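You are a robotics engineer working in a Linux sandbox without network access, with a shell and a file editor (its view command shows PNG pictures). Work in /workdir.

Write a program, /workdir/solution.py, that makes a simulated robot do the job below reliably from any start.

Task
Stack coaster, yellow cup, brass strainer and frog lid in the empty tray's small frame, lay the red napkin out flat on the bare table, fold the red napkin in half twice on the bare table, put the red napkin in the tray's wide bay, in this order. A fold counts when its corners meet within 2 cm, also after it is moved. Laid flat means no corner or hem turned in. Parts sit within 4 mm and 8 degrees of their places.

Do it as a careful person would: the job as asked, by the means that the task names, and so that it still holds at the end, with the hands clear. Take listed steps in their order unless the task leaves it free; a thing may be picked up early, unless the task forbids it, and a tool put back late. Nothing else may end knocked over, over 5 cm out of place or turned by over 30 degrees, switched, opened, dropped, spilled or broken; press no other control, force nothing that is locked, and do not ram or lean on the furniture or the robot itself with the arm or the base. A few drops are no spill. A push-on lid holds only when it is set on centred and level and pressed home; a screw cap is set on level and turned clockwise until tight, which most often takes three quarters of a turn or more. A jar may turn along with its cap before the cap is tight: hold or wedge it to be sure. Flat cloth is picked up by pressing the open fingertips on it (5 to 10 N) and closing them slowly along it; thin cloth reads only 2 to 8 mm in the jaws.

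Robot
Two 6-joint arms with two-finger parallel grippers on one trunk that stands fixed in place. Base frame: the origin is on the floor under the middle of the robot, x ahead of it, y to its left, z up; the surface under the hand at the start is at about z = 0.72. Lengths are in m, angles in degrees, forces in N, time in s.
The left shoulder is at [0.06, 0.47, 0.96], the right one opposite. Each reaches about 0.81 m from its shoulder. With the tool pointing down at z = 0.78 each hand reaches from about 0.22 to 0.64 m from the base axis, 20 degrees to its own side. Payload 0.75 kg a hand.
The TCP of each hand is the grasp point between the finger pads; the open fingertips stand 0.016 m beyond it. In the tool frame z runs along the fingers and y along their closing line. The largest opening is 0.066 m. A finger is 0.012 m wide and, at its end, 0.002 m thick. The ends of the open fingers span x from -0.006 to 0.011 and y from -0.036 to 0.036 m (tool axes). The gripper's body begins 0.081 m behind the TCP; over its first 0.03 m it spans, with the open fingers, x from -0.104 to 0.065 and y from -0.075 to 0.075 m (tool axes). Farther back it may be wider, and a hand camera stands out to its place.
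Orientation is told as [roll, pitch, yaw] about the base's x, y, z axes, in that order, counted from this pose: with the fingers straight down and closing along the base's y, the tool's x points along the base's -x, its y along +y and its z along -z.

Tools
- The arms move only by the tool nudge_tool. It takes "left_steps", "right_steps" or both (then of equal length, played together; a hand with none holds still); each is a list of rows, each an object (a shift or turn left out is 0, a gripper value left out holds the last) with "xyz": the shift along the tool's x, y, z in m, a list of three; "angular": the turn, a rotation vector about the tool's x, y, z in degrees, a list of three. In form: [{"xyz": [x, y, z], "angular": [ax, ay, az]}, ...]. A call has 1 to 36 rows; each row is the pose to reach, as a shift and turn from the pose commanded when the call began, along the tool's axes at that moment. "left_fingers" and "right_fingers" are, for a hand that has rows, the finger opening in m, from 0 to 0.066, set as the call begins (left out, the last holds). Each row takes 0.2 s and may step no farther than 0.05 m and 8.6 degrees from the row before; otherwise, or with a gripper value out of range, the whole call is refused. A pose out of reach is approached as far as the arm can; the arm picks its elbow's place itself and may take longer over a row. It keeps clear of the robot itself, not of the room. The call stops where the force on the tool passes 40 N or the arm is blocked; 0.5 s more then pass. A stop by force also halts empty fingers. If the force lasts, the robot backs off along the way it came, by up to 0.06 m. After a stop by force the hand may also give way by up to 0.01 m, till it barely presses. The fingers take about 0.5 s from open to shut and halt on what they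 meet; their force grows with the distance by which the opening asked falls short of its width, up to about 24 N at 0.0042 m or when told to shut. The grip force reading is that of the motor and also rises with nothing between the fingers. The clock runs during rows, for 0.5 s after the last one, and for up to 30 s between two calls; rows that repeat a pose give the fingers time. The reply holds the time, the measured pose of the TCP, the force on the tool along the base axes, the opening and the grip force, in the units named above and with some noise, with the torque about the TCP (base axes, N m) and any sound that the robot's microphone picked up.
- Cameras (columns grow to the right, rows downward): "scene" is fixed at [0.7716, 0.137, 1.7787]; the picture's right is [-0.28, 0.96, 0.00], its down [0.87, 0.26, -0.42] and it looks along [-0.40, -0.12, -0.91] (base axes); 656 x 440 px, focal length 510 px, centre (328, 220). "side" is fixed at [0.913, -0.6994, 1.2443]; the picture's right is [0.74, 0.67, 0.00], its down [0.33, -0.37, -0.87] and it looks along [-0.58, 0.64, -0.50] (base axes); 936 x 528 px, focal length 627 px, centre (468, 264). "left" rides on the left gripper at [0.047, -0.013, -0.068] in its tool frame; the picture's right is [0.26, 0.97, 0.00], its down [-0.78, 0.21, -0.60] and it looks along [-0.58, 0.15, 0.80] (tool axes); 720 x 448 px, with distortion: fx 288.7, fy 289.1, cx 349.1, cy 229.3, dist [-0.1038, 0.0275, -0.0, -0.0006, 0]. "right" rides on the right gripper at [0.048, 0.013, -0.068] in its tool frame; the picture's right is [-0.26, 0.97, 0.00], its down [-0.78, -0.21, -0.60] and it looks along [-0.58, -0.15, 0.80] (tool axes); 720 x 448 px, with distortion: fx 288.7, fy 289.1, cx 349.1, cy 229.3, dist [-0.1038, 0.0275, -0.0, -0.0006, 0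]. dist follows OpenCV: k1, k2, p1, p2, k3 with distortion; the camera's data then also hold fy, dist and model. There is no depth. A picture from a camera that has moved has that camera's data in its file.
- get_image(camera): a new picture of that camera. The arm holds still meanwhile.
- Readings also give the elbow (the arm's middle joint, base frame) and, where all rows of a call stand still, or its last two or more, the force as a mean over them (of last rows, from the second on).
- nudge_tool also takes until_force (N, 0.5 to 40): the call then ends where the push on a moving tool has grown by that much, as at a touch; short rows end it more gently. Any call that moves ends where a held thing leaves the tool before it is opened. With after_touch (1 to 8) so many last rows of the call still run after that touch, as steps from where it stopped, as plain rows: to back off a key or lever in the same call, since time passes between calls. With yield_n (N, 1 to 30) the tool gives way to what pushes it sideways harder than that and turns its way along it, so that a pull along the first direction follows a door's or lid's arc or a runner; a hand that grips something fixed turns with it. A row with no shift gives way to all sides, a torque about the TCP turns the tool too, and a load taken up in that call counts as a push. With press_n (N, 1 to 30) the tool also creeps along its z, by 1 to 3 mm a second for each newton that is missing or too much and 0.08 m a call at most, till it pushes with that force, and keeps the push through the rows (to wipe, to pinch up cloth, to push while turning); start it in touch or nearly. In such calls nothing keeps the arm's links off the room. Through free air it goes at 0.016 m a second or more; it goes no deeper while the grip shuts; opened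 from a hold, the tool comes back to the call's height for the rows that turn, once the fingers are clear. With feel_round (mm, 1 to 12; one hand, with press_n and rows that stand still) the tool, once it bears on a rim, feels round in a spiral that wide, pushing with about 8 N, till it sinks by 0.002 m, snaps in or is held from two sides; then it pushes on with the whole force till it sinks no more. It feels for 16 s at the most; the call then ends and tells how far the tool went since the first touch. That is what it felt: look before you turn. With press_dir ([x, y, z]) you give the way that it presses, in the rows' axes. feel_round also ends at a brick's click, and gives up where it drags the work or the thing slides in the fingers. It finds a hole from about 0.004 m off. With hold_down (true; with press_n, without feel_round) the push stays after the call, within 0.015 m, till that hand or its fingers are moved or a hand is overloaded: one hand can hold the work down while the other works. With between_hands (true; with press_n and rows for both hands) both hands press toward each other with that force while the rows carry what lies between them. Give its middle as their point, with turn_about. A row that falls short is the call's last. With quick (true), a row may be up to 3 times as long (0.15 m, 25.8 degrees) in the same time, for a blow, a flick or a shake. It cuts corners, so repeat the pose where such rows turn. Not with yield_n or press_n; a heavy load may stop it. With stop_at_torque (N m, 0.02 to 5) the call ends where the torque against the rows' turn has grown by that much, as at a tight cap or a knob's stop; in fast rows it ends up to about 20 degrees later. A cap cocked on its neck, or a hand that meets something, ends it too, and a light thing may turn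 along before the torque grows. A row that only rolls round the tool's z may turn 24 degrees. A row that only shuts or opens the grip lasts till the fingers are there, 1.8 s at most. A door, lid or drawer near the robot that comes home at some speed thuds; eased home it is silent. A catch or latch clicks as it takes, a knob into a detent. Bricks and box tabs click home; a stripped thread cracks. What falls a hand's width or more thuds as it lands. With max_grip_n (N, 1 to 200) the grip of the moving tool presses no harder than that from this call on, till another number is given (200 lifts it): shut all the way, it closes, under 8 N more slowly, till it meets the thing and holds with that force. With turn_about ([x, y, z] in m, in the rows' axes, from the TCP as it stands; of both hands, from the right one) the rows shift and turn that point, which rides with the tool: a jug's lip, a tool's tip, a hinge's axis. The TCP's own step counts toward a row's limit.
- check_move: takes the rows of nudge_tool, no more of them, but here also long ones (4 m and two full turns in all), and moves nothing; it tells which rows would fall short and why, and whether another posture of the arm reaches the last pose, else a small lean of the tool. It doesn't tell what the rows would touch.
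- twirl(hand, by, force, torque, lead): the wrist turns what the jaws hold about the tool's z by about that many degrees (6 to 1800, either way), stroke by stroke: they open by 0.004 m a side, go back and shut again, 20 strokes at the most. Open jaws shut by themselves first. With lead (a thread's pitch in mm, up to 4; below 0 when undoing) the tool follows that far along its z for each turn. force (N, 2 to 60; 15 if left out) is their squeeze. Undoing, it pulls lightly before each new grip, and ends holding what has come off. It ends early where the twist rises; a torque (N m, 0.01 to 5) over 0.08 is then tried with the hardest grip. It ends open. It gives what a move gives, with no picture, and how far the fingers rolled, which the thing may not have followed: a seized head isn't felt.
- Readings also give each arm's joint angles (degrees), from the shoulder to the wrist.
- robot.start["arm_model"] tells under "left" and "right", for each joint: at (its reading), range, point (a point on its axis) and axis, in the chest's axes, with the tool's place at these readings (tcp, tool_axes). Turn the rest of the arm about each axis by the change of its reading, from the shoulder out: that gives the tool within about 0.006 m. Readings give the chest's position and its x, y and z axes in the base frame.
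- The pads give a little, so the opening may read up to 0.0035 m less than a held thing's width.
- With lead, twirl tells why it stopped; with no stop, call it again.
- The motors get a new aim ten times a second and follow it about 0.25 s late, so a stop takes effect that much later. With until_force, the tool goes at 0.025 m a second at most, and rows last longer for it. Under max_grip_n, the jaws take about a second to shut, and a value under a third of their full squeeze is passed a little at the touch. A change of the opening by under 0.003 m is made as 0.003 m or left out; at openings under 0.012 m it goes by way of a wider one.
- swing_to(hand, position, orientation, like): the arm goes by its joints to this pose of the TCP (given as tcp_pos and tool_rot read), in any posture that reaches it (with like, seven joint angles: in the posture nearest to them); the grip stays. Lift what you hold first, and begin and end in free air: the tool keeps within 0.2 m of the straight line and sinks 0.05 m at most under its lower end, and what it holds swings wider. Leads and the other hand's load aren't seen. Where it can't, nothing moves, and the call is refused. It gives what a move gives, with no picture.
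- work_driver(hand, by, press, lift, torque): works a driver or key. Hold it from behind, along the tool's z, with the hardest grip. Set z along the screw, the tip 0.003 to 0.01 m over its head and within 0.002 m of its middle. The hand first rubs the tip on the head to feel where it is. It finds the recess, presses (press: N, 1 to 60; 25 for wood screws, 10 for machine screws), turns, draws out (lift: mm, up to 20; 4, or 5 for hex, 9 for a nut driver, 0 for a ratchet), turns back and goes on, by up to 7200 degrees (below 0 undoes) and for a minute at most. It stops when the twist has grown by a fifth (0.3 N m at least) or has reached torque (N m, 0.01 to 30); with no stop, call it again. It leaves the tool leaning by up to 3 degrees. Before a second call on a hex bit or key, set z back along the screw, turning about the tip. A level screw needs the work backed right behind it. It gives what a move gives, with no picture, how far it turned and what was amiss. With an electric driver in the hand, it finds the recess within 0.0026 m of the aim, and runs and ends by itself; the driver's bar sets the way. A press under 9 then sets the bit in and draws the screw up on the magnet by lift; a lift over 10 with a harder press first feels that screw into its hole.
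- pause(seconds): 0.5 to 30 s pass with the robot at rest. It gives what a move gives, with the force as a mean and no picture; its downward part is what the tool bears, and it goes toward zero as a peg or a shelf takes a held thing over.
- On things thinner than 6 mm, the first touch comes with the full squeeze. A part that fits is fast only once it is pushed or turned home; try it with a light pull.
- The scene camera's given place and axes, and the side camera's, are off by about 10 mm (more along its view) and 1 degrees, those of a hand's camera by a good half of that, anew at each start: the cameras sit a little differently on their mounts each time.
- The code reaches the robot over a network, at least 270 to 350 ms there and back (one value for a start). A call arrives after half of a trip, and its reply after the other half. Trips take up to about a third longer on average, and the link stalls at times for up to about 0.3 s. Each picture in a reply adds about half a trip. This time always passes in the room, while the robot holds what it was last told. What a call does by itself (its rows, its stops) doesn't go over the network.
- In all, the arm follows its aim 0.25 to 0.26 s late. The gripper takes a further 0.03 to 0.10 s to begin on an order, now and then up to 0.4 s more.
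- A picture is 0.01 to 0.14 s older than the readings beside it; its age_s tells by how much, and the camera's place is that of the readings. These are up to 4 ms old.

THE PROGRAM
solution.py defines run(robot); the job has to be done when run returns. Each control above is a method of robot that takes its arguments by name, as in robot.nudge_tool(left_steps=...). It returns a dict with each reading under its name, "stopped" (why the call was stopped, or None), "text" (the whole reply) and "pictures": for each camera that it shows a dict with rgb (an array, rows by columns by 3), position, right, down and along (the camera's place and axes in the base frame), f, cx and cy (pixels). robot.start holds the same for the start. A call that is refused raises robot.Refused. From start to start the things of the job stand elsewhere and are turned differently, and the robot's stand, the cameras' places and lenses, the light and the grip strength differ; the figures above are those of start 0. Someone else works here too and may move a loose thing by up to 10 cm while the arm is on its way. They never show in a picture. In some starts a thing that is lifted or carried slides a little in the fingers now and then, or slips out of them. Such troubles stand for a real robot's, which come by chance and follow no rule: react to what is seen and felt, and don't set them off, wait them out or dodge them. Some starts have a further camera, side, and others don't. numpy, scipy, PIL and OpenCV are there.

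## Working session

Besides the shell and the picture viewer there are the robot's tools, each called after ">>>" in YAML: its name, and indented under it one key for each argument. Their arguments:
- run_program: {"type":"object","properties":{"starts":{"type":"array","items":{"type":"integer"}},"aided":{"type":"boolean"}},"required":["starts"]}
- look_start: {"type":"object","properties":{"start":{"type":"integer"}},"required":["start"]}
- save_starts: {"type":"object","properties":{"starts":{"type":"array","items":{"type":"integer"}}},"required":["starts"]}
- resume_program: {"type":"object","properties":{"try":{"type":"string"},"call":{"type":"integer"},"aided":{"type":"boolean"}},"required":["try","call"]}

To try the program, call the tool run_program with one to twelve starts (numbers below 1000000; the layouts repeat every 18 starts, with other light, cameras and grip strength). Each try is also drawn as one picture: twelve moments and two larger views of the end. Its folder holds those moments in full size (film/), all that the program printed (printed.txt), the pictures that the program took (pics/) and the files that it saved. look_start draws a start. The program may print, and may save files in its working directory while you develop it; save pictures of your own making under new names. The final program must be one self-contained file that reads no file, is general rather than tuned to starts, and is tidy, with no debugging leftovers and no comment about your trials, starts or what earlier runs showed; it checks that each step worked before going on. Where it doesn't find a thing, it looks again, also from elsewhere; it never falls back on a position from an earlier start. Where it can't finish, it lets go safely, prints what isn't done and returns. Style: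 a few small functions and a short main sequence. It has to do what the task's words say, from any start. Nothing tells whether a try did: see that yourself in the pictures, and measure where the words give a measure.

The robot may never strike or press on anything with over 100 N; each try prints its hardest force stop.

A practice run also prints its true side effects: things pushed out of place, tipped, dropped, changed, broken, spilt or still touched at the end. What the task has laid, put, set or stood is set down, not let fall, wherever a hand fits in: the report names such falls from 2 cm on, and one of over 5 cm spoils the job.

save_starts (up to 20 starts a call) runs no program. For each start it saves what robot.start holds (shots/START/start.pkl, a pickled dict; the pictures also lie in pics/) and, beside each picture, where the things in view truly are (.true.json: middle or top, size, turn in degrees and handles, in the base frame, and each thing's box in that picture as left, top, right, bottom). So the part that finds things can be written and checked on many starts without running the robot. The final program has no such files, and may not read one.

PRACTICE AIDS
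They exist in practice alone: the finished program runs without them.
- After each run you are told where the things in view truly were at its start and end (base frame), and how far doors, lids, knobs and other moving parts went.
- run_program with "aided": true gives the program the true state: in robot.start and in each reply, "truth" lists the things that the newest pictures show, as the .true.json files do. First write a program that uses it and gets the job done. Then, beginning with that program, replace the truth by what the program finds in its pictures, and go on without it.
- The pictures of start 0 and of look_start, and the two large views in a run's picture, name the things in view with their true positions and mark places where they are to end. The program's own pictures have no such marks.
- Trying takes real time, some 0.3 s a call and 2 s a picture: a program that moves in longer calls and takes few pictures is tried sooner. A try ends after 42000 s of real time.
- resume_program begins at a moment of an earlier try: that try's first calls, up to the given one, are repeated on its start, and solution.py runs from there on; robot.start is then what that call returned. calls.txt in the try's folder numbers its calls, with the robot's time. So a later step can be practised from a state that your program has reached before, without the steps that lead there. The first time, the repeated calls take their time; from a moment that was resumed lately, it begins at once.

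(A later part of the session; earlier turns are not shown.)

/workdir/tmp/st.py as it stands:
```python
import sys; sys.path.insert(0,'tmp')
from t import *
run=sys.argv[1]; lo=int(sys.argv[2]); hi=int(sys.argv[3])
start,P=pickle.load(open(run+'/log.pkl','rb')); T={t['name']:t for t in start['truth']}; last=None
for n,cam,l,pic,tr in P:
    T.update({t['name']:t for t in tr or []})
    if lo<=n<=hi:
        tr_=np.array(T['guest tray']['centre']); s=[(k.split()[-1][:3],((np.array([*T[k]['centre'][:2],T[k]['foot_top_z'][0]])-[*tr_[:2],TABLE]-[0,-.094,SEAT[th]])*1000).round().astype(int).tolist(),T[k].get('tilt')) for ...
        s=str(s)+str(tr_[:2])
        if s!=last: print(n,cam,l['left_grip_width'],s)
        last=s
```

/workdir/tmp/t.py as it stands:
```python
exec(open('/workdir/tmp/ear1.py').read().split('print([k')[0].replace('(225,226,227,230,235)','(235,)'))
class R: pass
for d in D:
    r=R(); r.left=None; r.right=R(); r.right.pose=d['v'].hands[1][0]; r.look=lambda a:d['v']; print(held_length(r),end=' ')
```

```bash
cd /workdir && cat src/e_stack.py src/f_cloth.py
```

```text
# ---------------------------------------------------------------- the stack

# Height of the fingertips over a part's foot when it is held, and of its foot over the table in the stack.
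GRIP = {COASTER: .0038, CUP: .031, STRAINER: .0235, LID: .0035}
SEAT = {COASTER: .006, CUP: .020, STRAINER: .048, LID: .0735}
# How much of a part's outline shows clearly when it sits in its place.
CLEARLY = {COASTER: .62, CUP: .6, STRAINER: .55, LID: .5}
NO_WAY = 1e4


def seat(part):
    """The part's pose in the stack."""
    return TRAY.pose @ frame(position=[0, -.094, SEAT[part]])


def grip_pose(part, place, yaw, lean):
    sine = np.sin(np.radians(lean))
    return hand_pose(place + UP * (GRIP[part] + .007 * abs(sine)) + toward(yaw) * .006 * sine, yaw, lean)


def easiest(rig, arm, part, pose, lean, slack=0, stretch=0):
    """The heading at which the arm grips a part in this pose most easily, and what that costs."""
    outward = heading(pose[:3, 3] - arm.shoulder)
    turns = np.arange(-90, 91, 10) if part.round else np.add.outer([0, 180], [-slack, 0, slack]).ravel()
    yaws = outward + wrap(turns + (0 if part.round else heading(pose[:3, 0]) - outward))
    poses = [shifted(grip_pose(part, pose[:3, 3], yaw, lean), UP * rise) for yaw in yaws for rise in (0, .05)]
    over = rig.room.arm_strain(arm, np.array(poses), OPEN, stretch)[1].reshape(len(yaws), -1).max(1)
    costs = 3000 * np.maximum(over + .012, 0) + np.abs(yaws - outward) / 10 + NO_WAY * (over > .003)
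    costs += 0 if part.round else 2 * np.abs(wrap(turns, 180))
    return costs.min(), yaws[costs.argmin()]


def plan_grip(rig, part, start, goal, stretch=0):
    """The cost, arm, lean and headings of the best grip to take a part up and set it down at the goal."""
    plans = []
    for arm in rig.arms:
        for lean in range(-40, 56 if part is CUP else 46, 5):
            cost, taken = easiest(rig, arm, part, start, lean, 9, stretch)
            more, put = easiest(rig, arm, part, goal, lean)
            plans.append((cost + more + abs(lean - 5) + 20 * (arm is rig.right), arm, lean, taken, put))
    return min(plans, key=lambda plan: plan[0])


def find_again(rig, part):
    """Looks for a part that is not where it was, first with the scene camera, then with the hands'."""
    for view in lookouts(rig, look_over(rig)):
        for pose in find_parts(view, [part], DISH.place - [.25, .1, 0], TRAY.place + [.38, .2, 0]).values():
            stacked = norm((pose - seat(part))[:2, 3]) < .03
            rise = (SEAT[part] if stacked else .007) * (rig.room.top_near(pose[:3, 3], 0) > TABLE)
            if part.seek([view], shifted(pose, UP * rise), part.LYING / 6) > 0.3:
                return
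    raise Trouble(f"cannot find the {part.name}")


def still_there(part, view):
    """Refines a part's place in a picture. False if it is not to be seen near where it was."""
    before = part.pose
    return part.seek([view], before, part.LYING / 6) > 0.25 + 12 * norm(part.place - before[:3, 3])


def holds(arm):
    return 0.046 < arm.width < 0.059


def take(rig, arm, part, yaw, lean):
    """Looks at a part on the way down to it, grips and lifts it. False if it had moved or is not held."""
    for rise in (.1, .02 + part.height):
        pose = shifted(grip_pose(part, part.place, yaw, lean), UP * rise)
        rig.travel({arm: pose if rise < .1 else aimed(pose[:3, 3] - UP * rise, yaw, lean, rise)},
                   over=.13 * (rise == .1), grip=OPEN)
        if part.place[2] < TABLE + .04 and not still_there(part, rig.look(arm)):
            return False
    goal = {arm: grip_pose(part, part.place, yaw, lean)}
    if rig.move(lifted(goal, .025), speed=0.07) and rig.lower(goal, within=.002):
        rig.stay([arm], grip=0, max_grip_n=22)
    across = level([0, 0, 0], heading(arm.pose[:3, 1]) - 90)
    centred = part.place + across[:3, 1] * ((arm.tip - part.place) @ across[:3, 1])
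    part.in_hand = np.linalg.inv(arm.pose) @ shifted(across, centred)
    rig.move(lifted(now([arm]), .025), speed=0.06, grip=None if holds(arm) else OPEN)
    return holds(arm)


def in_hand(rig, arm, part):
    """Measures how the part sits in the fingers."""
    part.put(arm.pose @ part.in_hand, part.LOOSE * (1 if part.round else np.array([1, .3, 1, .2, 1, .3])))
    if part.fit([rig.look(arm)], (24, 16, 10, 6, 4, 3)) > 0.25:
        part.in_hand = np.linalg.inv(arm.pose) @ part.pose


def carry(rig, arm, part, end):
    """Takes the held part to just above the hand's end pose, on the lowest way round or over the other things."""
    def route(aside):
        bend = {arm: shifted(arm.halfway(arm.pose, end), np.cross(unit(end[:3, 3] - arm.tip), UP) * aside)}
        way = [now([arm]), *fill([now([arm]), bend, {arm: end}], 0.02, 12)]
        feet = np.array([(station[arm] @ part.in_hand)[:3, 3] for station in way])
        rises = np.array([min(rig.room.top_near(foot, part.half.max() + .05) - TABLE, .085) for foot in feet]) + .02
        way, strain = rig.ease([lifted(*pair) for pair in zip(way, TABLE + rises - feet[:, 2])], give)
        return rises.sum() + 100 * max(strain, .002) + (feet[1:, 0].min() < rig.room.edge + .05), way

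    give = (0.003, 10, 10, 5)
    rig.steer(*min(map(route, (0, .05, -.05, .1, -.1)), key=lambda option: option[0])[1], give=give, speed=0.12)


def set_down(rig, arm, part, goal, yaw):
    """Carries the held part to its goal and sets it down there. False if it is lost on the way."""
    def hand(rise):
        spin = yaw + 90 - heading((goal @ np.linalg.inv(part.in_hand))[:3, 1])
        spin = spin if part.round else 180 * round(spin / 180)
        return {arm: shifted(goal @ level([0, 0, 0], spin) @ np.linalg.inv(part.in_hand), UP * rise)}

    carry(rig, arm, part, hand(0)[arm])
    clear = rig.room.top_near(goal[:3, 3], 0) - goal[2, 3]
    for rise in (.024, .012):
        if not holds(arm):
            rig.stay([arm], grip=OPEN)
            return False
        rig.move(hand(clear + rise), speed=0.06)
        in_hand(rig, arm, part)
    for attempt in range(3):
        rig.lower(end := hand(.002 * (part is LID)), min(clear, .003) + .005, .0008, part.in_hand[:3, 3])
        if norm((arm.pose @ part.in_hand - goal)[:2, 3]) < .0014:
            break
    part.put(arm.pose @ part.in_hand)
    if arm.tip[2] > end[arm][2, 3] + .0025:
        rig.move(now([arm]))
    rig.stay([arm], grip=arm.width + .008)
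    rig.move(lifted(now([arm]), .02), speed=0.04)
    rig.move(lifted(now([arm]), .03), grip=OPEN)
    return True


def drag(rig, part, goal):
    """Draws a flat part over the table with shut fingertips."""
    arm = rig.left
    touch = unit(at_height(arm.shoulder - part.place, -TABLE)) * .01 + UP * part.hull[:, 2].max()
    outward, places = heading(part.place - arm.shoulder), np.linspace(part.place, goal[:3, 3], 5)
    way, strain = min((rig.ease([{arm: hand_pose(place + touch, outward + side, 30)} for place in places], HELD, 0)
                       for side in (0, 45, 90)), key=lambda way: max(way[1], .002))
    if strain > Room.MARGIN:
        raise Trouble(f"cannot reach the {part.name}")
    rig.travel({arm: way[0][arm] @ frame(position=[.01, 0, -.07])}, grip=OPEN)
    if still_there(part, rig.look(arm)):
        rig.move(lifted(way[0], .02), lifted(way[0], .003), grip=0, speed=0.04)
        rig.press(arm, 4, 4)
        rig.move(*[lifted(station, arm.tip[2] - way[0][arm][2, 3]) for station in way[1:]], speed=0.04, **arm.pressing(4))
        rig.steer(lifted(now([arm]), .04), speed=0.08)


def bring_nearer(rig, part):
    """Moves a part that no hand can take to the stack to a free spot from which one can."""
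    options = []
    for way in range(90, 300, 30):
        for distance in np.arange(.025, .23, .025):
            goal = shifted(part.pose, toward(way) * distance)
            if max(rig.room.top_near(point, .012) for point in apply(goal, part.hull[4::9])) == TABLE:
                cost, *plan = plan_grip(rig, part, part.pose, goal, .018) if part.round else [0]
                options.append((cost + plan_grip(rig, part, goal, seat(part))[0] + 200 * distance, goal, plan))
            elif not part.round:
                break
    cost, goal, plan = min(options, key=lambda option: option[0], default=(NO_WAY, None, None))
    if cost >= NO_WAY:
        raise Trouble(f"cannot reach the {part.name}")
    if part.round:
        shift(rig, part, goal, *plan)
    else:
        drag(rig, part, goal)


def shift(rig, part, goal, arm, lean, taken, put):
    park(rig, [other for other in rig.arms if other is not arm])
    return take(rig, arm, part, taken, lean) and set_down(rig, arm, part, goal, put)


def seated(rig, arm, part, attempt):
    """Measures a part on the stack from two sides, and tells whether it sits in its place."""
    goal, views = seat(part), []
    outward = heading(goal[:3, 3] - arm.shoulder)
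    for side in (-45, 35):
        rig.travel({arm: aimed(goal[:3, 3] + UP * part.height, outward + side, 0, .085)}, over=0)
        views.append(rig.look(arm))
    TRAY.put(TRAY.pose, TRAY.LYING / 4)
    TRAY.fit([view.without(part) for view in views])
    shape, sway = BORE if part is STRAINER else part, .12 if part is CUP else .005
    shape.put(seat(part), np.array([.003, .003, .001, sway, sway, .03]))
    clear = shape.fit(views, (8, 5, 4, 3)) > CLEARLY[part] - .05 * min(attempt, 3)
    centred = norm(shape.error[:2]) < .0028 + .0002 * attempt
    good = clear and centred and norm(shape.error[3:5]) < .056 and abs(shape.error[5]) < .02
    if not good:
        shape.seek(views, seat(part), part.LOOSE * [1, 1, .3, 1, 1, 2])
    part.put(level(apply(shape.pose, UP * part.height) - UP * part.height, shape.yaw))
    return good


def stack(rig, part):
    """Puts one part on the stack."""
    mark(rig.room, *PARTS)
    del rig.room.boxes[part.name]
    put_down = count()
    for attempt in range(10):
        cost, *plan = plan_grip(rig, part, part.pose, seat(part))
        if cost >= NO_WAY:
            bring_nearer(rig, part)
        if cost >= NO_WAY or not shift(rig, part, seat(part), *plan):
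            find_again(rig, part)
        elif seated(rig, plan[0], part, next(put_down)):
            return mark(rig.room, part)
    raise Trouble(f"the {part.name} does not sit in its place")


# ---------------------------------------------------------------- seeing and gripping the napkin

SIDE = 0.268                 # length of a hem as it lies
HOLD = 0.121                 # half the distance between two hands that hold a hem by its corners
SWEEP = 0.057                # finger opening with which a corner is swept up
CREEP = 0.0035               # how far pressed fingertips slide away from the shoulder

Corner = namedtuple("Corner", "tip inward angle")


def redness(view, points):
    """Which points of a grid have the napkin's colour in a picture, and which are in sight."""
    tints, seen = view.from_above(points)
    return tints[..., 0] - tints[..., 1] > (.2 if isinstance(view.mount, Arm) else .4), seen


class Outline:
    """The napkin's outline in a square area of a picture, taken to lie at a height over the table."""

    def __init__(self, view, middle, half, height=0.003):
        cell = max(0.0007, half / 280)
        points = grid(middle[:2] - half, middle[:2] + half, cell, height)
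        red, seen = redness(view, points)
        red = ndimage.binary_opening(red & seen)
        hidden = cv2.morphologyEx(red.astype(np.uint8), cv2.MORPH_CLOSE, np.ones((61, 61))) * ~seen
        rims = cv2.findContours(red | hidden, cv2.RETR_EXTERNAL, cv2.CHAIN_APPROX_NONE)[0]
        rim = max(rims, key=cv2.contourArea, default=np.zeros((1, 1, 2), np.int32))
        column, row = rim[:, 0].T
        run = np.r_[0, np.cumsum(norm(np.diff(points[row, column], axis=0)))]
        even = np.searchsorted(run, np.arange(0, run[-1] + 1e-6, 0.001)).clip(0, len(run) - 1)
        self.rim = points[row, column][even]
        self.real = ndimage.binary_erosion(seen, iterations=4)[row, column][even]
        self.area = cv2.contourArea(rim) * cell ** 2
        self.middle = points[cv2.fillPoly(np.zeros(red.shape, np.uint8), [rim], 1) > 0].mean(0)

    def tips(self, span=22, widest=125):
        """Its corners anticlockwise, as judged over span mm of the rim."""
        back, ahead = (unit(np.roll(self.rim, step, 0) - self.rim) for step in (span, -span))
        sharp = np.where(np.cross(ahead, back)[:, 2] > 0, dot(back, ahead), -1) + 1e-9 * np.arange(len(back))
        peaks = (sharp == ndimage.maximum_filter1d(sharp, 2 * span, mode="wrap")) & (sharp > np.cos(np.radians(widest)))
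        found = []
        for index in np.flatnonzero(peaks & ndimage.minimum_filter1d(self.real, span, mode="wrap")):
            near, inward = np.take(self.rim, index + np.arange(-6, 7), 0, mode="wrap"), back[index] + ahead[index]
            found.append(Corner(near[np.argmin(near @ inward)], heading(inward), np.degrees(np.arccos(sharp[index]))))
        return found

    def tip_near(self, point, within, **options):
        """The corner that is nearest to a point, or None."""
        near = [corner for corner in self.tips(**options) if norm((corner.tip - point)[:2]) < within]
        return min(near, key=lambda corner: norm((corner.tip - point)[:2]), default=None)

    def farthest(self, corner, way):
        """The point of the rim near a corner that lies farthest along a way; None if that is out of sight."""
        near = norm((self.rim - corner)[:, :2]) < .045
        index = np.argmax(self.rim @ way + near)
        return self.rim[index] if near[index] and self.real[index] else None

    def squared(self, corner, ways, reach=.03):
        """Where the two outermost edges near a corner would meet, given the ways out across them; None if hidden."""
        tip = self.farthest(corner, ways.sum(0))
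        if tip is None:
            return None
        beyond = (self.rim[self.real & (norm(self.rim - tip) < reach)] - tip) @ ways.T
        return at_height(tip + beyond.max(0) @ ways, 0)

    def fills(self, length, width, slack):
        """Whether it is about a rectangle of this size."""
        size = sorted(cv2.minAreaRect(self.rim[:, :2].astype(np.float32))[1])
        return np.allclose(size, [width, length], atol=slack) and self.area > (.92 - 6 * slack) * size[0] * size[1]

    def ways(self):
        """The ways out across both edges at each corner: near left, near right, far right and far left."""
        yaw = wrap(cv2.minAreaRect(self.rim[:, :2].astype(np.float32))[2], 90)
        return np.array([[toward(yaw + way), toward(yaw + way + 90)] for way in (90, 180, 270, 0)])

    def corners(self):
        """Its outermost points toward these corners."""
        return self.rim[np.argmax(self.ways().sum(1) @ self.rim.T, 1)]


def overview(rig, height=0.003):
    """The napkin's outline in the scene picture."""
    return Outline(look_over(rig), np.array([rig.room.edge + .2, TRAY.place[1] - .3]), 0.5, height)


def pinch_pose(tip, inward, bite, yaw, lean):
    """The fingertips on the table either side of a corner, reaching in from its tip as far as the bite."""
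    pose = hand_pose([0, 0, 0], yaw, lean)
    end = apply(pose, np.outer(np.linspace(-.006, .011, 18), [1, 0, 0]))
    low = end[:, 2].min()
    return shifted(pose, at_height(tip + toward(inward) * (bite - max(end[end[:, 2] < low + .003] @ toward(inward))), -low))


def stance(rig, arm, tip, inward):
    """What the hand's easiest pinch of a corner costs, and its pose."""
    bite, best = (P.get('bl', .025), P.get('cl', 35)) if arm is rig.left else (P.get('br', .0185), 10)
    options = np.array(list(product(range(-30, 31, 5), range(-20, 51, 5))))
    poses = np.array([pinch_pose(tip, inward, bite, inward + turn_, lean) for turn_, lean in options])
    over = rig.room.arm_strain(arm, poses, SWEEP)[1].max(1)
    brink = poses[:, 0, 3] - np.abs(poses[:, 0, 1]) * SWEEP / 2 < rig.room.edge
    costs = np.abs(options - [0, best]) @ [2, 1] + 3000 * np.maximum(over + .003, 0) + NO_WAY * (brink | (over > .005))
    return costs.min(), poses[costs.argmin()]


def cheapest(rig, arm, options, width):
    """Of these poses, each with a cost, the best one that the arm can take."""
    over = rig.room.arm_strain(arm, np.array([pose for _, pose in options]), width)[1].max(1)
    return options[np.argmin([cost for cost, _ in options] + 1e4 * np.maximum(over + .008, 0))][1]


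def has_cloth(*arms):
    return all(.0006 < arm.width < .012 for arm in arms)


def viewpoint(rig, arm, point, yaw, lean, away):
    """A pose in reach, at about this heading and lean, from which the hand sees a point on the table."""
    return cheapest(rig, arm, [(abs(aside) + more, aimed(at_height(point, 0), yaw + aside, lean + more, away))
                               for aside in range(-40, 41, 10) for more in range(0, 46, 5)], OPEN)


def close_up(rig, arm, tip, inward):
    """Looks at a corner with the hand, and returns where its tip truly is; None if it is not there."""
    yaw = heading(stance(rig, arm, tip, inward)[1][:3, 1]) - 90
    for lean, away in ((-5, .08), (15, .12)):
        rig.travel({arm: viewpoint(rig, arm, tip, yaw, lean, away)}, over=.1, grip=SWEEP)
        if corner := Outline(rig.look(arm), tip, .07).tip_near(tip, .03, widest=140):
            return corner
    return None


def sweep(rig, arm, goal):
    """Sets the open fingertips on the table and shuts them on the cloth between them."""
    aim = {arm: shifted(goal, toward(heading(arm.shoulder - goal[:3, 3])) * CREEP)}
    rig.steer(lifted(aim, .03), give=(0.003, 10, 10, 5), grip=SWEEP, max_grip_n=200)
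    rig.lower(aim, hover=.014, within=.002)
    rig.press(arm, 6, 3)
    arm.floor = np.clip(arm.tip[2] - goal[2, 3] + .001, -.005, .002)
    DBG('pressed', arm, goal)
    for force in (6, 4, 3):
        if arm.width > .012:
            rig.press(arm, force, 2, grip=0)
    return has_cloth(arm)


def pinch_corner(rig, arm, corner):
    """Takes a corner of a single layer by its tip."""
    found = close_up(rig, arm, corner.tip, corner.inward)
    cost, goal = stance(rig, arm, (found or corner).tip, corner.inward)
    return found and cost < NO_WAY and sweep(rig, arm, goal)


def edge_pose(point, yaw, lean):
    """A hand with the lowest part of its fingertips on a point."""
    return hand_pose(point, yaw, lean) @ frame(position=[-.0025 - .0085 * np.clip(lean / 8, -1, 1), 0, 0])


def poise(rig, arm, point, yaw, width):
    """Brings the fingertips down on the table at a point."""
    goal = {arm: cheapest(rig, arm, [(lean, edge_pose(at_height(point, .004), yaw, lean)) for lean in range(0, 46, 5)], width)}
    rig.travel(lifted(goal, .03), over=.09, grip=width)
    rig.move(goal, speed=0.04, free=False)
    rig.press(arm, 3, 3)


def stroke_out(rig, place, flap):
    """Brushes a corner that is turned up out to its place, presses it down and bends it back a little."""
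    arm, way = min(rig.arms, key=lambda arm: norm(place - arm.shoulder)), unit(flap)
    poise(rig, arm, place - 2 * flap - way * .03, radial(arm, place, heading(way) + 90), .03)
    ease_off(rig, [arm])
    along = at_height(place - way * .034, 0) - at_height(arm.tip, 0)
    rig.steer({arm: shifted(arm.pose, along)}, give=LEVEL, speed=0.04, free=False)
    DBG('stroked', arm, place)
    for grip in (None, .02, .014):
        bear_down(rig, {arm: 0 * UP}, grip)
        DBG('stroked', arm, place)
    rig.steer(lifted(now([arm]), .05), give=FREE)


def tow(rig, point, by, width=.04):
    """Draws the fingertips along the table, and the cloth with them unless it is held."""
    arm = min(rig.arms, key=lambda arm: norm(point + by / 2 - arm.shoulder) + (arm.tip[2] < TABLE + .015))
    poise(rig, arm, point, heading(point - arm.shoulder), width)
    rig.steer({arm: shifted(arm.pose, by + unit(by) * .01)}, give=LEVEL, speed=0.05, **arm.pressing(3))
    rig.steer(lifted(now([arm]), .05), give=FREE)


def let_go(rig, arms, width=0.045):
    """Opens and lifts those of the hands that are not wide open."""
    if arms := [arm for arm in arms if arm.width < .063]:
        rig.stay(arms, grip=width)
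        rig.steer(lifted(now(arms), .05), give=FREE, speed=0.08)
```

```bash
cd /workdir && cat dev/hooks.py dev/var.py dev/x44.py; wc -l dev/st.py dev/pt.py dev/log3.py
```

```text
# ---- dev hooks
import sys, re, pickle, os, time, builtins, traceback
np.set_printoptions(precision=4,suppress=True,linewidth=200)
T0=time.time(); LOGF=open('dev.txt','w')
def log(*a):
    print(*a,file=LOGF); LOGF.flush()
class Spy:
    def __init__(s,robot):
        s.r=robot; s.start=robot.start; s.Refused=robot.Refused; s.n=0; s.T={}; s.last=robot.start; s.see(robot.start); s.pics=[]
    def see(s,r):
        for t in r.get('truth',[]) or []: s.T[t['name']]=t
    def nudge_tool(s,**k):
        s.n+=1; r=s.r.nudge_tool(**k); s.see(r); s.last=r
        hs=[h for h in ('left','right') if h+'_steps' in k]
        log(f"#{s.n} t={r['t']} rt={time.time()-T0:.0f}",len(k[hs[0]+'_steps']),{a:b for a,b in k.items() if 'steps' not in a},*[f"{h[0]}:{r[h+'_tcp_pos']}{r[h+'_tool_rot']} F{r[h+'_force']} w{r[h+'_grip_width']}" for h in hs],r['stopped'] or '',[l for l in r['text'].split('\n') if not re.match(r't:|(left|right)_(tcp_pos|tool_rot|force|torque|grip_width|grip_force|joint angles|elbow):|chest |stops so|\w+ joints allow',l)] or '')
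        return r
    def get_image(s,**k):
        s.n+=1; r=s.r.get_image(**k); s.see(r); log(f'#{s.n} pic',k)
        s.pics.append((s.n,k['camera'],{a:b for a,b in s.last.items() if a not in('pictures','arm_model')},{a:b for a,b in r['pictures'][k['camera']].items() if a!='rgb'},r.get('truth')))
        return r
    def __getattr__(s,a):
        def f(**k):
            s.n+=1; r=getattr(s.r,a)(**k); log(f'#{s.n}',a,r['text'][:300] if a=='check_move' else ''); return r
        return f
def load_cal(rig,run):
    for arm in rig.arms:
        p=pickle.load(open(f'/workdir/{run}/p2_{arm.side}.pkl','rb'))[0]
        arm.error=np.r_[p[:6],p[18:21],p[6:12]]
        arm.error[4]+=p[16]*0.0
def nap(R,*cams):
    for c in cams or ['scene']: R.get_image(camera=c)
    t=R.T['red napkin']; log('NAP',t['own_corners'],t['lies_open'],t['top_z']); return np.array(t['own_corners'])
JL=[]
_move=Rig.move
def _spy_move(self,*st,**k):
    pre={a:(a.joints.copy(),a.play.copy()) for a in st[0]}; ok=_move(self,*st,**k)
    for a,g in st[-1].items():
        log('   miss',a.side[0],((a.tip-g[:3,3])*1000).round(1))
    return ok
Rig.move=_spy_move
def devrig(robot,run='runs/003_start0',start=0):
    R=Spy(robot)
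    if 'arm_model' not in R.start:
        log('no arm model'); R.start=dict(R.start); R.start['arm_model']=pickle.load(open(f'/workdir/shots/{start}/start.pkl','rb'))['arm_model']
    rig=Rig(R)
    if run: load_cal(rig,run)
    import glob,json
    T={t['name']:t for f in glob.glob(f'/workdir/shots/{start}/pics/*.true.json') for t in json.load(open(f))['things']}
    t=np.array(T['guest tray']['centre']); d=T['bamboo dish']; room=rig.room
    room.put('tray',t,[.095,.14,.008]); room.put('stack',[t[0],t[1]-.0915,.775],[.026,.026,.055])
    room.put('dish',d['centre'],[.086,.086,.011],d['yaw']); room.put('crate',[t[0]+.115+.2,t[1]+.04+.2,.875],[.2,.2,.155])
    return R,rig
def diag(c,i):
    d=unit(unit((c[i-1]-c[i])*[1,1,0])+unit((c[(i+1)%4]-c[i])*[1,1,0])); return d
def sides(c): return (norm((c-np.roll(c,-1,0))[:,:2])*1000).round(), (norm((c-np.roll(c,2,0))[:2,:2])*1000).round()
def hview(R,arm): return View(R.get_image(camera=arm.side)['pictures'][arm.side],arm)
def redpts(v,h=.002):
    t=v.tints-v.mount.wood; m=((t[...,0]-t[...,1]>.3)&(v.rgb[...,0]>50)&(t[...,1]<.05)).astype(np.uint8); m=cv2.morphologyEx(m,cv2.MORPH_OPEN,np.ones((3,3)))
    cs=cv2.findContours(m,cv2.RETR_EXTERNAL,cv2.CHAIN_APPROX_NONE)[0]
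    return v.ground(max(cs,key=cv2.contourArea)[:,0],h)
def popq():
    L=open('/workdir/dev/q.txt').read().strip().split('\n'); open('/workdir/dev/q.txt','w').write('\n'.join(L[1:])+'\n'); log('RES Q',L[0]); return eval(L[0])
EDGE=.011; FLOOR={'left':.0005,'right':.005}
def cpose(p,yaw,lean):
    g=hand_pose(np.zeros(3),yaw,lean); return shifted(g,np.array(p)-apply(g,[EDGE,0,0]))
def spose(a,corner,yaw,lean,bite,z=0):
    for le in np.arange(lean,61,2.):
        inn=min(.017,.003/np.tan(np.radians(max(le,1))))
        g=cpose(at_height(np.array([corner[0],corner[1],0])+toward(yaw)*(bite-inn),FLOOR[a.side]+z),yaw,le)
        if norm(apply(g,[0,0,-.216])-a.shoulder)<.572: return g
    log('RES FAR',a.side,corner,yaw,z); return g
def up(G,z): return {a:shifted(g,UP*z) for a,g in G.items()}
def dsweep(R,rig,G,w=.05,press=6,pic=False,**k):
    rig.move(up(G,.06),up(G,.02),grip=w); rig.move(up(G,-.001),speed=.05,free=False)
    for a,g in G.items():
        d0=(a.tip-g[:3,3])*1000
        rig.press(a,press,3); d1=(a.tip-g[:3,3])*1000
        if pic: R.get_image(camera=a.side)
        rig.press(a,press,2,0)
        log('RES sweep',a.side,d0.round(),d1.round(),((a.tip-g[:3,3])*1000).round(),'w',a.width)
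        if pic: R.get_image(camera=a.side)
    return all(a.width>.0006 for a in G)
def pair(rig,mid,psi,half,z,lean,bite=.023,spread=45):
    """poses that put the held corners at mid +- half across heading psi"""
    mid=np.array([mid[0],mid[1],0]); le=lean if np.ndim(lean) else (lean,lean)
    return {a:spose(a,mid+s*half*toward(psi+90),psi-s*spread,l,bite,z) for a,s,l in zip(rig.arms,(1,-1),le)}
def seecorner(R,a,guess,yaw,h=.004,r=.05):
    P=redpts(hview(R,a),h); P=P[norm((P-guess)[:,:2])<r]; p=P[np.argmin(P@toward(yaw))]; log('RES see',a.side,((p-guess)*1000).round()[:2]); return p
def scenepts(R):
    return redpts(View(R.get_image(camera='scene')['pictures']['scene'],Stand()))
def span(rig): return norm(rig.left.tip-rig.right.tip)
def rpose(a,p,yaw,lean):
    """nearest pose in reach"""
    best=None
    for dy in (0,10,-10,20,-20,30,-30,40,-40):
        for le in np.arange(lean,50,3.):
            g=hand_pose(p,yaw+dy,le)
            if norm(apply(g,[0,0,-.216])-a.shoulder)<.57:
                cost=abs(dy)+1.2*(le-lean)
                if best is None or cost<best[0]: best=(cost,g)
                break
    if best is None: log('RES FAR',a.side,p); return g
    return best[1]
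def tips(rig,mid,psi,half,z,lean,spread=45):
    return {a:rpose(a,at_height(np.array([*mid[:2],0])+s*half*toward(psi+90),z+FLOOR[a.side]),psi-s*spread,lean) for a,s in zip(rig.arms,(1,-1))}
def spread4(c): return (max(norm(a-b) for a in c for b in c)*1000).round(), ((c-c.mean(0))*1000).round().tolist()
def tilted0(tip,yaw,to,tilt):
    """heading yaw, fingers tilted toward heading `to`"""
    return frame(turn(-toward(to+90)*np.radians(tilt))@hand_pose(tip,yaw)[:3,:3],tip)
def mm(v): return (np.asarray(v)*1000).round().astype(int).tolist()
def loc(v,psi): return mm(np.asarray(v)@level([0,0,0],psi)[:3,:3])
def show(P):
    z=P[:3,2]; return f"hd{heading(P[:3,1])-90:.0f} t{np.degrees(np.arccos(min(1,-z[2]))):.0f}>{heading(z):.0f}"
_ease=Rig.ease
def _spy_ease(self,st,*a,**k):
    e,w=_ease(self,st,*a,**k); log('RES  STRAIN' if w>.003 and sys._getframe(1).f_code.co_name=='steer' else '   ease',round(w*1000,1),[show(p) for p in e[-1].values()]); return e,w
Rig.ease=_spy_ease
def rolled(a,low,h,tilt,w,cam=1):
    """lower fingertip at low, pointing toward heading h"""
    v=toward(h)*np.cos(np.radians(tilt))+UP*np.sin(np.radians(tilt))
    return tilted(np.array(low)+v*(w/2+.002),h+90*cam,h,tilt)
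NAMES={'guest tray':TRAY,'bamboo dish':DISH,'wooden coaster':COASTER,'yellow guest cup':CUP,'brass strainer':STRAINER,'frog lid':LID}

TN={v:k for k,v in NAMES.items()}; SPY=[]
def tfoot(th):
    t=SPY[0].T.get(TN[th]); return np.array([*t['centre'][:2],t['foot_top_z'][0]]) if t else np.full(3,np.nan)
def trel(th):
    """true foot relative to the true seat"""
    t=SPY[0].T.get(TN[th]); return mm(tfoot(th)-tfoot(TRAY)-[0,-.094,SEAT[th]]),t.get('tilt'),round(wrap(t['yaw']+90,180),1) if th is COASTER else ''
def wrapfn(name,after):
    f=globals()[name]
    def g(*a,**k):
        try: r=f(*a,**k)
        except Trouble as e: log('RES',name,'Trouble',e); raise
        try: after(r,*a,**k)
        except Exception: log('RES hookerr',traceback.format_exc()[-300:])
        return r
    globals()[name]=g
def dump(R): pickle.dump(({k:v for k,v in R.start.items() if k!='pictures'},R.pics),open('log.pkl','wb'))
VAR=[dict()]
def variant(robot):
    for k in range(999):
        try: os.mkdir(f'/workdir/tmp/lock/{k}'); break
        except FileExistsError: pass
    return dict(lay=6,pics=0)|VAR[k%len(VAR)]
def slk(rig):
    goal=now(rig.arms); u=unit(rig.left.tip-rig.right.tip)
    for k in range(20):
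        d=norm(rig.left.tip-rig.right.tip)
        goal[rig.left]=shifted(goal[rig.left],goal[rig.right][:3,3]+u*(d-.005)-goal[rig.left][:3,3])
        rig.move(goal); e=norm(rig.left.tip-rig.right.tip); log('RES slk',round(e*1000,1),round((e-d)*1000,1),mm(rig.right.tip-goal[rig.right][:3,3]))
        if e<d-.003: break
def rel(rig,wl=.026,wr=.012,order='both',way=.083,z=0,speed=.04):
    G=(.002,15,20,15); Y=toward(90)
    if z: rig.steer({rig.right:shifted(rig.right.pose,UP*z)},give=G,speed=.04,free=False)
    for arms in {'both':[rig.arms],'rl':[[rig.right],[rig.left]],'lr':[[rig.left],[rig.right]]}[order]:
        for a in arms[::-1]: rig.stay([a],grip=wl if a is rig.left else wr)
        DBG('off',rig.right); rig.look(rig.right)
        for sh in (.3,.7):
            rig.steer({a:shifted(a.pose,Y*way*sh) for a in arms},give=G,speed=speed); DBG('off',rig.right); rig.look(rig.right)
    rig.steer(lifted(now(rig.arms),.07),give=FREE); DBG('off',rig.right); rig.look(rig.right)
def tk(rig):
    make_room(rig); take_end(rig,-1,P.get('along3',.05),P.get('outside',.009),.05,P.get('tilt3',11),0)
def run(robot):
    P.update(popq() if robot.start['t']>1 else variant(robot)); log('RES P',P)
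    R,rig,tag,X=begin(robot,P.get('force')); HAS.update(rig=rig,o1=X.get('o1'))
    try:
        if 'x' in P: eval(P['x']); dump(R); return
        if tag is None:
            survey(rig)
            for p in PARTS: stack(rig,p)
            park(rig); rig.look(); log('RES final',[trel(p)[:2] for p in PARTS]); sv('stacked'); tag='stacked'
        if tag in('stacked','laid'): lay_out(rig); fold_once(rig); tag='t1'
        if tag=='t1':
            if not overview(rig).fills(.283,.143,.035): raise Trouble('F1')
            fold_again(rig)
            if not overview(rig).fills(.145,.14,.04): raise Trouble('F2')
        try: stow(rig)
        finally: look_over(rig); h_stow(0,rig)
    except Trouble as e: log('RES Trouble',e); tc()
    except Exception: log('RES Error',traceback.format_exc()[-600:])
    dump(R)
   42 dev/st.py
   14 dev/pt.py
  100 dev/log3.py
  156 total
```

```bash
cd /workdir && python3 tmp/st2.py 241 | cut -c1-220; cat tmp/st2.py
```

```text
241 361 F1   6   9 |  7  12  F2  34 b(3,10) t(-21,21) T-B(-14,10)  STOW  21 b(-1,10) t(2,6) T-B(-18,4)
241 362 F1  11   8 |  7  14  F2  12 b(9,9) t(8,-4) T-B(2,0)  STOW  17 b(2,10) t(2,4) T-B(-2,-10)
241 363 F1   7  12 |  8  10  F2  25 b(7,10) t(-3,-2) T-B(9,16)  STOW  14 b(-5,14) t(3,3) T-B(7,4)
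241 365 F1  11  12 |  7  10  F2  19 b(9,11) t(0,1) T-B(3,12)  STOW  14 b(-2,14) t(6,4) T-B(0,-1)
241 366 F1 -17  20 | -1  22  F2  28 b(-18,22) t(-11,2) T-B(1,0)  STOW  37 b(-22,24) t(-13,-4) T-B(-18,0)
241 367 F1  10   9 | -3  16  F2  24 b(8,10) t(-4,-2) T-B(16,5)  STOW 185 b(-17,13) t(11,-8) T-B(10,174)
241 368 F1   3  -1 | -8   2  F2  31 b(7,-2) t(-26,17) T-B(6,1)  STOW  38 b(2,-3) t(-21,32) T-B(7,-8)
241 369 F1  10   5 |  4  16  F2  21 b(10,6) t(-7,8) T-B(12,-1)  STOW  21 b(1,7) t(-1,9) T-B(5,-13)
241 370 F1  11   6 |  0  14  F2  25 b(8,8) t(-21,9) T-B(7,13)  STOW 169 b(-65,-7) t(-13,8) T-B(17,156)
241 371 F1   4   8 |  2  12  F2  39 b(8,5) t(-11,8) T-B(16,30)  STOW 124 b(-23,29) t(8,33) T-B(17,93)
241 373 F1   2  11 |  4   7  F2  15 b(2,10) t(-12,9) T-B(6,4)  STOW   8 b(8,-1) t(-1,5) T-B(-1,-5)
242 374 F1   2   6 | -1   5  F2   9 b(1,7) t(-3,-2) T-B(5,2)  STOW  16 b(0,7) t(2,5) T-B(-14,-1)
242 375 F1  -2   4 |-19  16  F2  32 b(-1,5) t(-32,4) T-B(-1,1)  STOW 192 b(-31,-16) t(-17,-8) T-B(1,179)
242 376 F1   5   8 |  6   8  F2  14 b(5,5) t(-6,0) T-B(-2,10)  STOW  15 b(-2,9) t(4,4) T-B(2,8)
242 377 F1  10   7 |  9  16  F2  16 b(10,7) t(-11,4) T-B(-2,10)  STOW  13 b(-3,12) t(4,6) T-B(-7,4)
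242 378 F1   6  12 |  6   9  F2  17 b(6,9) t(-7,1) T-B(-7,11)  STOW  18 b(-4,12) t(-2,7) T-B(-10,3)
242 379 F1   0  14 |  0  21  F2  17 b(-2,15) t(-9,-8) T-B(-7,4)  STOW 252 b(-13,-161) t(-46,-93) T-B(-28,125)
242 380 F1   6  13 | 10  15  F2  24 b(9,10) t(1,4) T-B(17,3)  STOW  22 b(0,10) t(1,6) T-B(16,-8)
242 381 F1   7  10 |  1  12  F2  21 b(5,11) t(-10,1) T-B(4,13)  STOW  12 b(6,4) t(2,3) T-B(0,8)
242 382 F1   7  13 |  4  11  F2  25 b(5,13) t(-4,10) T-B(-1,13)  STOW  15 b(-3,15) t(2,11) T-B(0,3)
242 383 F1   9  14 | 17  17  F2  15 b(7,14) t(5,-2) T-B(1,7)  STOW  28 b(5,6) t(17,-6) T-B(-17,0)
242 384 F1  12  11 | 11  11  F2  18 b(16,7) t(-3,4) T-B(1,11)  STOW  15 b(0,13) t(4,6) T-B(-8,5)
247 379 STOW  28 b(-4,17) t(5,-4) T-B(-4,-17)
248 386 F1  20  10 | 10  12  F2  21 b(19,10) t(-7,2) T-B(3,-3)  STOW  22 b(2,12) t(1,7) T-B(-1,-12)
248 387 F1   8   7 |  1  16  F2  13 b(8,9) t(3,-7) T-B(0,5)  STOW  21 b(3,13) t(2,-12) T-B(6,7)
248 388 F1   6  11 | 14  16  F2  15 b(5,10) t(-2,-15) T-B(2,1)  STOW  23 b(2,15) t(1,-22) T-B(-5,4)
248 390 F1  10   7 |  8  10  F2  14 b(2,13) t(1,-2) T-B(-2,-6)  STOW   6 b(0,-4) t(5,0) T-B(-1,-4)
248 391 F1   3  11 |  1  10  F2  18 b(-1,13) t(-13,8) T-B(1,7)  STOW  14 b(-5,14) t(5,6) T-B(-5,-3)
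248 392 F1   4  13 | -4  25  F2  25 b(2,16) t(0,-7) T-B(14,9)  STOW  50 b(-5,14) t(24,-15) T-B(21,-20)
248 393 F1   5  11 | 11  24  F2 146 b(23,12) t(63,131) T-B(-15,-62)  STOW 209 b(1,19) t(130,156) T-B(-62,-78)
248 394 F1   7   9 |  4  12  F2  21 b(6,10) t(-5,1) T-B(-1,14)  STOW  17 b(-1,9) t(5,4) T-B(-7,10)
248 395 F1   8   9 |  8   9  F2  17 b(9,8) t(-11,11) T-B(-6,4)  STOW  18 b(-4,13) t(0,9) T-B(-6,-7)
248 396 F1   4  12 |  8  12  F2  23 b(5,10) t(-4,7) T-B(8,13)  STOW  13 b(-2,11) t(6,3) T-B(9,1)
248 397 F1   0  10 |  9  18  F2  24 b(4,6) t(-7,12) T-B(10,-12)  STOW  41 b(-7,18) t(2,-2) T-B(16,-26)
import sys,glob,re,ast
import numpy as np
lo=int(sys.argv[1])
def arr(s): return np.array(ast.literal_eval(s))
for d in sorted(glob.glob('runs/*')):
    n=int(d.split('/')[1].split('_')[0])
    if n<lo: continue
    try: L=open(d+'/dev.txt').read().split('\n')
    except: continue
    out=[]
    for l in L:
        m=re.match(r'RES F1 (\w+) T-B left (\[.*?\]) right (\[.*?\])',l)
        if m: out.append('F1 %3d %3d |%3d %3d'%(*arr(m[2])[:2],*arr(m[3])[:2]))
        m=re.match(r'RES (F2|STOW) .*?xy (\d+) (\[\[.*?\]\])',l)
        if m:
            c=arr(m[3]); out.append('%s %3s b(%d,%d) t(%d,%d) T-B(%d,%d)'%(m[1],m[2],*(c[1]-c[0])[:2],*(c[2]-c[3])[:2],*(c[2:].mean(0)-c[:2].mean(0))[:2]))
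    if out: print(d[5:].replace('_start',' '),'  '.join(out))
```

```bash
cd /workdir && cat dev/log3.py dev/st.py | cut -c1-260
```

```text
def h_draw(r,rig,heap,site): c=tc(); log('RES heap',mm(c-site),tn())
wrapfn('draw_out',h_draw)
def rectof(o):
    (_,wh,a)=cv2.minAreaRect(o.rim[:,:2].astype(np.float32)); c=o.corners(); return mm(sorted(wh)),round(wrap(a,90)),round(o.area/wh[0]/wh[1],2),mm(norm(c-np.roll(c,1,0)))
_lo=look_over
def look_over(rig): HAS['view']=_lo(rig); return HAS['view']
def h_over(r,rig,h=None):
    HAS['ol']=r; log('RES  overview',round(r.area,4),*rectof(r),tn())
wrapfn('overview',h_over)
def h_close(r,rig,a,tip,inward):
    c=tc(False); log('RES  close',a.side[0],r and (nearest(c,r[0]),mm(r[0]-c[nearest(c,r[0])]),round(inward),round(r[1]),round(r[2])))
wrapfn('close_up',h_close)
def h_sweep(r,rig,a,g):
    c=tc(); log('RES  sweep',r,a.side[0],a.width,show(g),mm(a.tip-g[:3,3]),[mm((p-a.tip)@a.pose[:3,:3]) for p in c if norm(p-a.tip)<.05])
wrapfn('sweep',h_sweep)
def h_str(r,rig,k): c=tc(); log('RES  straight',r and (mm(r[0]-k[0])[:2],round(k[1]),round(r[1]),round(r[2])),mm([norm(c[1]-c[2])]),rig.right.width)
wrapfn('straighten',h_str)
def h_spread(r,rig,site,half): c=tc(); log('RES  spread',*sides(c),mm(c[:,2]-TABLE),tn(),half,[a.width for a in rig.arms])
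wrapfn('spread',h_spread)
def sv(t,**X):
    save(HAS['rig'],t,o1=HAS.get('o1'),**X)
    if P.get('stop')==t: raise Trouble('stop')
def h_lay(r,rig):
    r=HAS['ol'].corners(); c=tc(False); o=[nearest(c,p) for p in r]; HAS['o1']=[o[k] for k in (0,3,1,2)]; c=c[o]
    log('RES laid',o,mm(norm(c-np.roll(c,1,0))),mm(norm(c-np.roll(c,2,0))[:2]),mm(c[:,2]-TABLE),tn()); shot()
TOPS=[]
def top(view,mid,h=.003,r=.16):
    x,y=np.meshgrid(np.arange(r,-r,-r/150),np.arange(r,-r,-r/150),indexing='ij'); pts=np.dstack([x+mid[0],y+mid[1],0*x+TABLE+h])
    im=sample(view.rgb,view.project(pts)).copy(); TOPS.append(im); cv2.imwrite(f'top{len(TOPS):02d}.png',im[...,::-1])
def shot(): top(HAS['view'],HAS['ol'].middle)
def mtilt(a): return round(float(np.degrees(np.arcsin(a.pose[2,1]))),1)
def DBG(n,*a):
    rig=HAS['rig']
    if n=='before':
        goals,w=a; ax=unit(list(goals.values())[0][:3,1]*[1,1,0]); HAS['ax']=ax=ax*np.sign(ax[0]+ax[1]); c=HAS['c0']=tc(); L,R_=rig.arms; HAS['tl']={x:[mtilt(x)] for x in rig.arms}
        HAS['own']=own=(L,L,R_,R_); log('RES  before',mm([(c[i]-goals.get(x,x.pose)[:3,3])@ax for i,x in zip(HAS['o1'],own)]))
    if n=='stage':
        for x in rig.arms: HAS['tl'][x].append(mtilt(x))
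        log('RES   st',[mm((x.tip-g[:3,3])@g[:3,:2]) for x,g in a[0].items()])
    if n=='land': log('RES   land',a[0].side[0],mm((a[0].tip-a[1][:3,3])@a[1][:3,:3]),mtilt(a[0]))
    if n=='eased': log('RES  eased',[mm((x.tip-p[:3,3])@level([0,0,0],heading(p[:3,1])-90)[:3,:3]) for x,p in a[0].items()],[x.width for x in a[0]]); pics(rig,*a[0])
    if n=='trial': log('RES  trial',[x.width for x in rig.arms])
    if n=='grips': log('RES  grips',mm(tc(False)[:,2]-TABLE),a[0],mm([a[1],norm(a[2][0]-a[2][1])]))
    if n=='down': HAS['end']=a[0]; c=tc()[HAS['o1']]; log('RES  down',a[0][:2].round(3),mm((c[1::2]-c[::2])[:,:2]),mm([norm(rig.left.tip-rig.right.tip)]),[show(x.pose) for x in rig.arms],[x.width for x in rig.arms])
def h_f1(r,rig):
    c=tc(); o=HAS['o1']; log('RES F1',r,'T-B left',mm(c[o[1]]-c[o[0]]),'right',mm(c[o[3]]-c[o[2]])); shot()
def h_pl(r,rig,goals,*_):
    c=tc(); ax=HAS['ax']; o=HAS['o1']; log('RES  tilts',*HAS['tl'].values())
    log('RES pinch',[round(a.width*1000,1) for a in rig.arms],'hand',mm([(a.tip-g[:3,3])@ax for a,g in goals.items()]),'moved',mm((c-HAS['c0'])[o]@ax),'now',mm([(c[i]-x.tip)@ax for i,x in zip(o,HAS['own'])]))
wrapfn('pinch_line',h_pl)
_DBG=DBG
def EU(end,p): return mm(np.asarray(p)@end.axes.T)
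def O4(c): o=HAS['o1']; return c[[o[0],o[1],o[3],o[2]]]   # bottom to top in the packet
def held_idx(end): return slice(2,4) if end.side>0 else slice(0,4)
def pics(rig,*arms):
    if P.get('pics',1):
        for a in arms: SPY[0].get_image(camera=a.side)
def DBG(n,*a):
    rig=HAS['rig']; _DBG(n,*a)
    if n=='end': end=a[0]; c=HAS['c0']=O4(tc()); log('RES end',end.side,mm(end.corner[:2]),round(end.yaw),EU(end,c-end.corner))
    if n=='stroked': c=tc(); log('RES  stroked',a[0].side,mm(a[0].tip-at_height(a[1],0)),mm(c[nearest(c,a[1])]-at_height(a[1],0)),mm(c[:,2]-TABLE),a[0].width); pics(rig,a[0])
    if n=='pressed': log('RES  pressed',a[0].side[0],mm((a[0].tip-a[1][:3,3])@a[1][:3,:3]),mtilt(a[0]))
    if n=='release': c=tc(); log('RES  release',show(a[0].pose),mm([a[0].tip[2]-TABLE]),inhand(a[0],c[nearest(c,a[0].tip)]),*sides(c))
    if n=='hang':
        c=tc()[HAS['o1']]; h=np.array([rig.left.tip]*2+[rig.right.tip]*2)
        log('RES  hang T-B',mm((c[1::2]-c[::2])[:,:2]),'y',mm((c-h)[:,1]),'x',mm((c-h)[:,0]),'z',mm(c[:,2]-TABLE),mm([norm(h[0]-h[2])]))
    if n=='closing': HAS.setdefault('cl',[]).append((mm(a[0].tip-TRAY.place),mtilt(a[0]))); pics(rig,a[0])
    if n=='pulled': c=tc(False); log('RES  pulled',round(a[1]),a[0] and (nearest(c,a[0][0]),mm(a[0][0]-c[nearest(c,a[0][0])]),round(a[0][1]),round(a[0][2])),mm([norm(c[1]-c[2]),c[1][0]-rig.room.edge]),mm((c-lay_site(rig.room))[:,:2]))
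    if n=='ear': log('RES  ear',mm([a[0]]))
    if n=='crease': log('RES  crease',EU(a[0],a[1]-a[0].corner)[:2])
    if n=='pinched': end,A=a; c=O4(tc()); log('RES  pinched',A.width,show(A.pose),EU(end,A.tip-end.corner),'moved',EU(end,(c-HAS['c0'])[held_idx(end)]),[(EU(end,np.array(t)/1000+TRAY.place-end.corner)[1],m) for t,m in HAS.pop('cl')])
    if n=='sight': end,s=a; c=O4(tc(False)); log('RES  sight',s is not None and (EU(end,s-end.corner)[:2],[EU(end,p-s) for p in c if norm(p-s)<.05]))
    if n=='slide': end,B=a; c=O4(tc()); log('RES  slide',show(B.pose),jj(B),EU(end,lowtip(B)-end.corner),EU(end,c[held_idx(end)]-end.corner)); pics(rig,B)
    if n=='far':
        far=a[0]; c=O4(tc()); o=far.corner; log('RES  far',mm(o[:2]),'c',EU(far,c-o),'tips',[EU(far,x.tip-o) for x in rig.arms],[show(x.pose) for x in rig.arms],[x.width for x in rig.arms])
    if n=='off': c=O4(tc()); o=at_height(c[:2].mean(0),0); log('RES  off',mm(o[:2]),mm(c-o),'tip',mm(a[0].tip-o))
    if n=='carry':
        c=O4(tc()); L=rig.left; log('RES  carry',a[0],L.width,show(L.pose),mm(L.tip-TRAY.place),[inhand(L,p) for p in c])
        if P.get('pics',1): SPY[0].get_image(camera='scene')
    if n=='taken':
        end,r=a; B=rig.arms[::end.side][1]; c=O4(tc()); SPY[0].get_image(camera=rig.arms[::end.side][0].side); log('RES  taken',r,[x.width for x in rig.arms],[inhand(B,p) for p in c[2 if end.side>0 else 0:]],r and mm([*end.bite[:2],end.span]))
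        if P.get('once'): raise Trouble('once')
    if n=='hem': c=tc(False); log('RES  hem',a[0] and [(nearest(c,t[0]),int(1000*norm(t[0]-c[nearest(c,t[0])]))) for t in a[0].values()],mm((c-lay_site(rig.room))[:,:2]))
def h_room(r,rig): log('RES room',fin(tc()),mm(tc(False).mean(0)-TRAY.place))
wrapfn('make_room',h_room)
def h_drag(r,rig,p,by): log('RES  tow',mm(p[:2]),mm(by[:2]),mm(tc()[:,:2]))
wrapfn('tow',h_drag)
def fin(c): c=O4(c); return f"3D {wide(c)} xy {wide(c*[1,1,0])} {mm(c-at_height(c.mean(0),0))}"
def h_f2(r,rig): log('RES F2',r,fin(tc())); shot()
def h_stow(r,rig):
    top(HAS['view'],apply(TRAY.pose,[0,.02,0]),.01); c=tc(); t=SPY[0].T['red napkin']; g=(TRAY.place-tfoot(TRAY))*[1,1,0]; bay=apply(TRAY.pose,[0,.044,0])
    b=(np.array(t['corners'])+g-bay)[:,:2]; log('RES STOW',fin(c),'box',mm(b.min(0)),mm(b.max(0)),tn())
def staged(name,hook,tag):
    wrapfn(name,hook); f=globals()[name]
    def g(rig,*a):
        r=f(rig,*a)
        sv(tag,args=a)
        return r
    globals()[name]=g
staged('lay_out',h_lay,'laid'); staged('fold_once',h_f1,'t1'); staged('fold_again',h_f2,'t2')
# ---- states and cloth logging
def skey(r): return f"/workdir/states/{r['t']:.1f}_{r['left_joint angles'][0]:.0f}_{r['right_joint angles'][1]:.0f}.pkl"
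def save(rig,tag,**extra):
    R=SPY[0]; rig.send({a:[{"xyz":[0,0,0]}] for a in rig.arms},None,{}); M=(*rig.arms,rig.stand)
    pickle.dump(dict(err=[a.error for a in M],poses=[th.pose for th in THINGS],boxes=rig.room.boxes,edge=rig.room.edge,woods=[a.wood for a in M],model=R.start['arm_model'],n=R.n,tag=tag,extra=extra,floor=[a.floor for a in rig.arms],play=[a.play for a in rig.ar
    log('RES state',tag,R.n)
def begin(robot,force=None):
    R=Spy(robot); SPY.append(R)
    if R.start['t']<1: return R,Rig(R),None,{}
    import glob
    key=lambda f:np.array([float(x) for x in f.split('/')[-1][:-4].split('_')])
    fs=sorted(glob.glob('/workdir/states/*.pkl'),key=lambda f:np.abs(key(f)-key(skey(R.start))).sum())
    if force: fs=glob.glob(f'/workdir/states/{force}*.pkl')
    log('state file',fs[0],skey(R.start))
    S=pickle.load(open(fs[0],'rb')); R.start=dict(R.start); R.start['arm_model']=S['model']; rig=Rig(R); R.n=S['n']
    for a,e,w in zip((*rig.arms,rig.stand),S['err'],S['woods']): a.error,a.wood=e,w
    for th,p in zip(THINGS,S['poses']): th.put(p)
    for a,p,s in zip(rig.arms,S.get('play',[]),S.get('sent',[])):
        if not force: a.play,a.sent=p,s
    for a,f in zip(rig.arms,S.get('floor',[])): a.floor=f
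    rig.room.boxes,rig.room.edge=S['boxes'],S['edge']
    return R,rig,S['tag'],S['extra']
HAS={}
def tc(pic=True):
    """true corners in the model's frame"""
    R=SPY[0]
    if pic:
        if HAS.get('side',True):
            try: R.get_image(camera='side')
            except Exception: HAS['side']=False; R.n-=0
        if not HAS.get('side',True): R.get_image(camera='scene')
    if 'red napkin' not in R.T: return np.zeros((4,3))
    g=(TRAY.place-tfoot(TRAY))*[1,1,0]
    return np.array(R.T['red napkin']['own_corners'])+np.nan_to_num(g)
def tn(): t=SPY[0].T.get('red napkin',{}); return t.get('lies_open'),t.get('top_z')
def sloc(st,v): v=np.asarray(v); return mm([v@st.along,v@st.across,v[2]])
def nearest(c,p): return int(np.argmin(norm((c-p)[:,:2])))
def wide(c): return int(max(norm(a-b) for a in c for b in c)*1000)
TOPS=[]
def top(view,mid,h=.003,r=.16):
    x,y=np.meshgrid(np.arange(r,-r,-r/150),np.arange(r,-r,-r/150),indexing='ij'); pts=np.dstack([x+mid[0],y+mid[1],0*x+TABLE+h])
    im=sample(view.rgb,view.project(pts)).copy(); TOPS.append(im); cv2.imwrite(f'top{len(TOPS):02d}.png',im[...,::-1])
```

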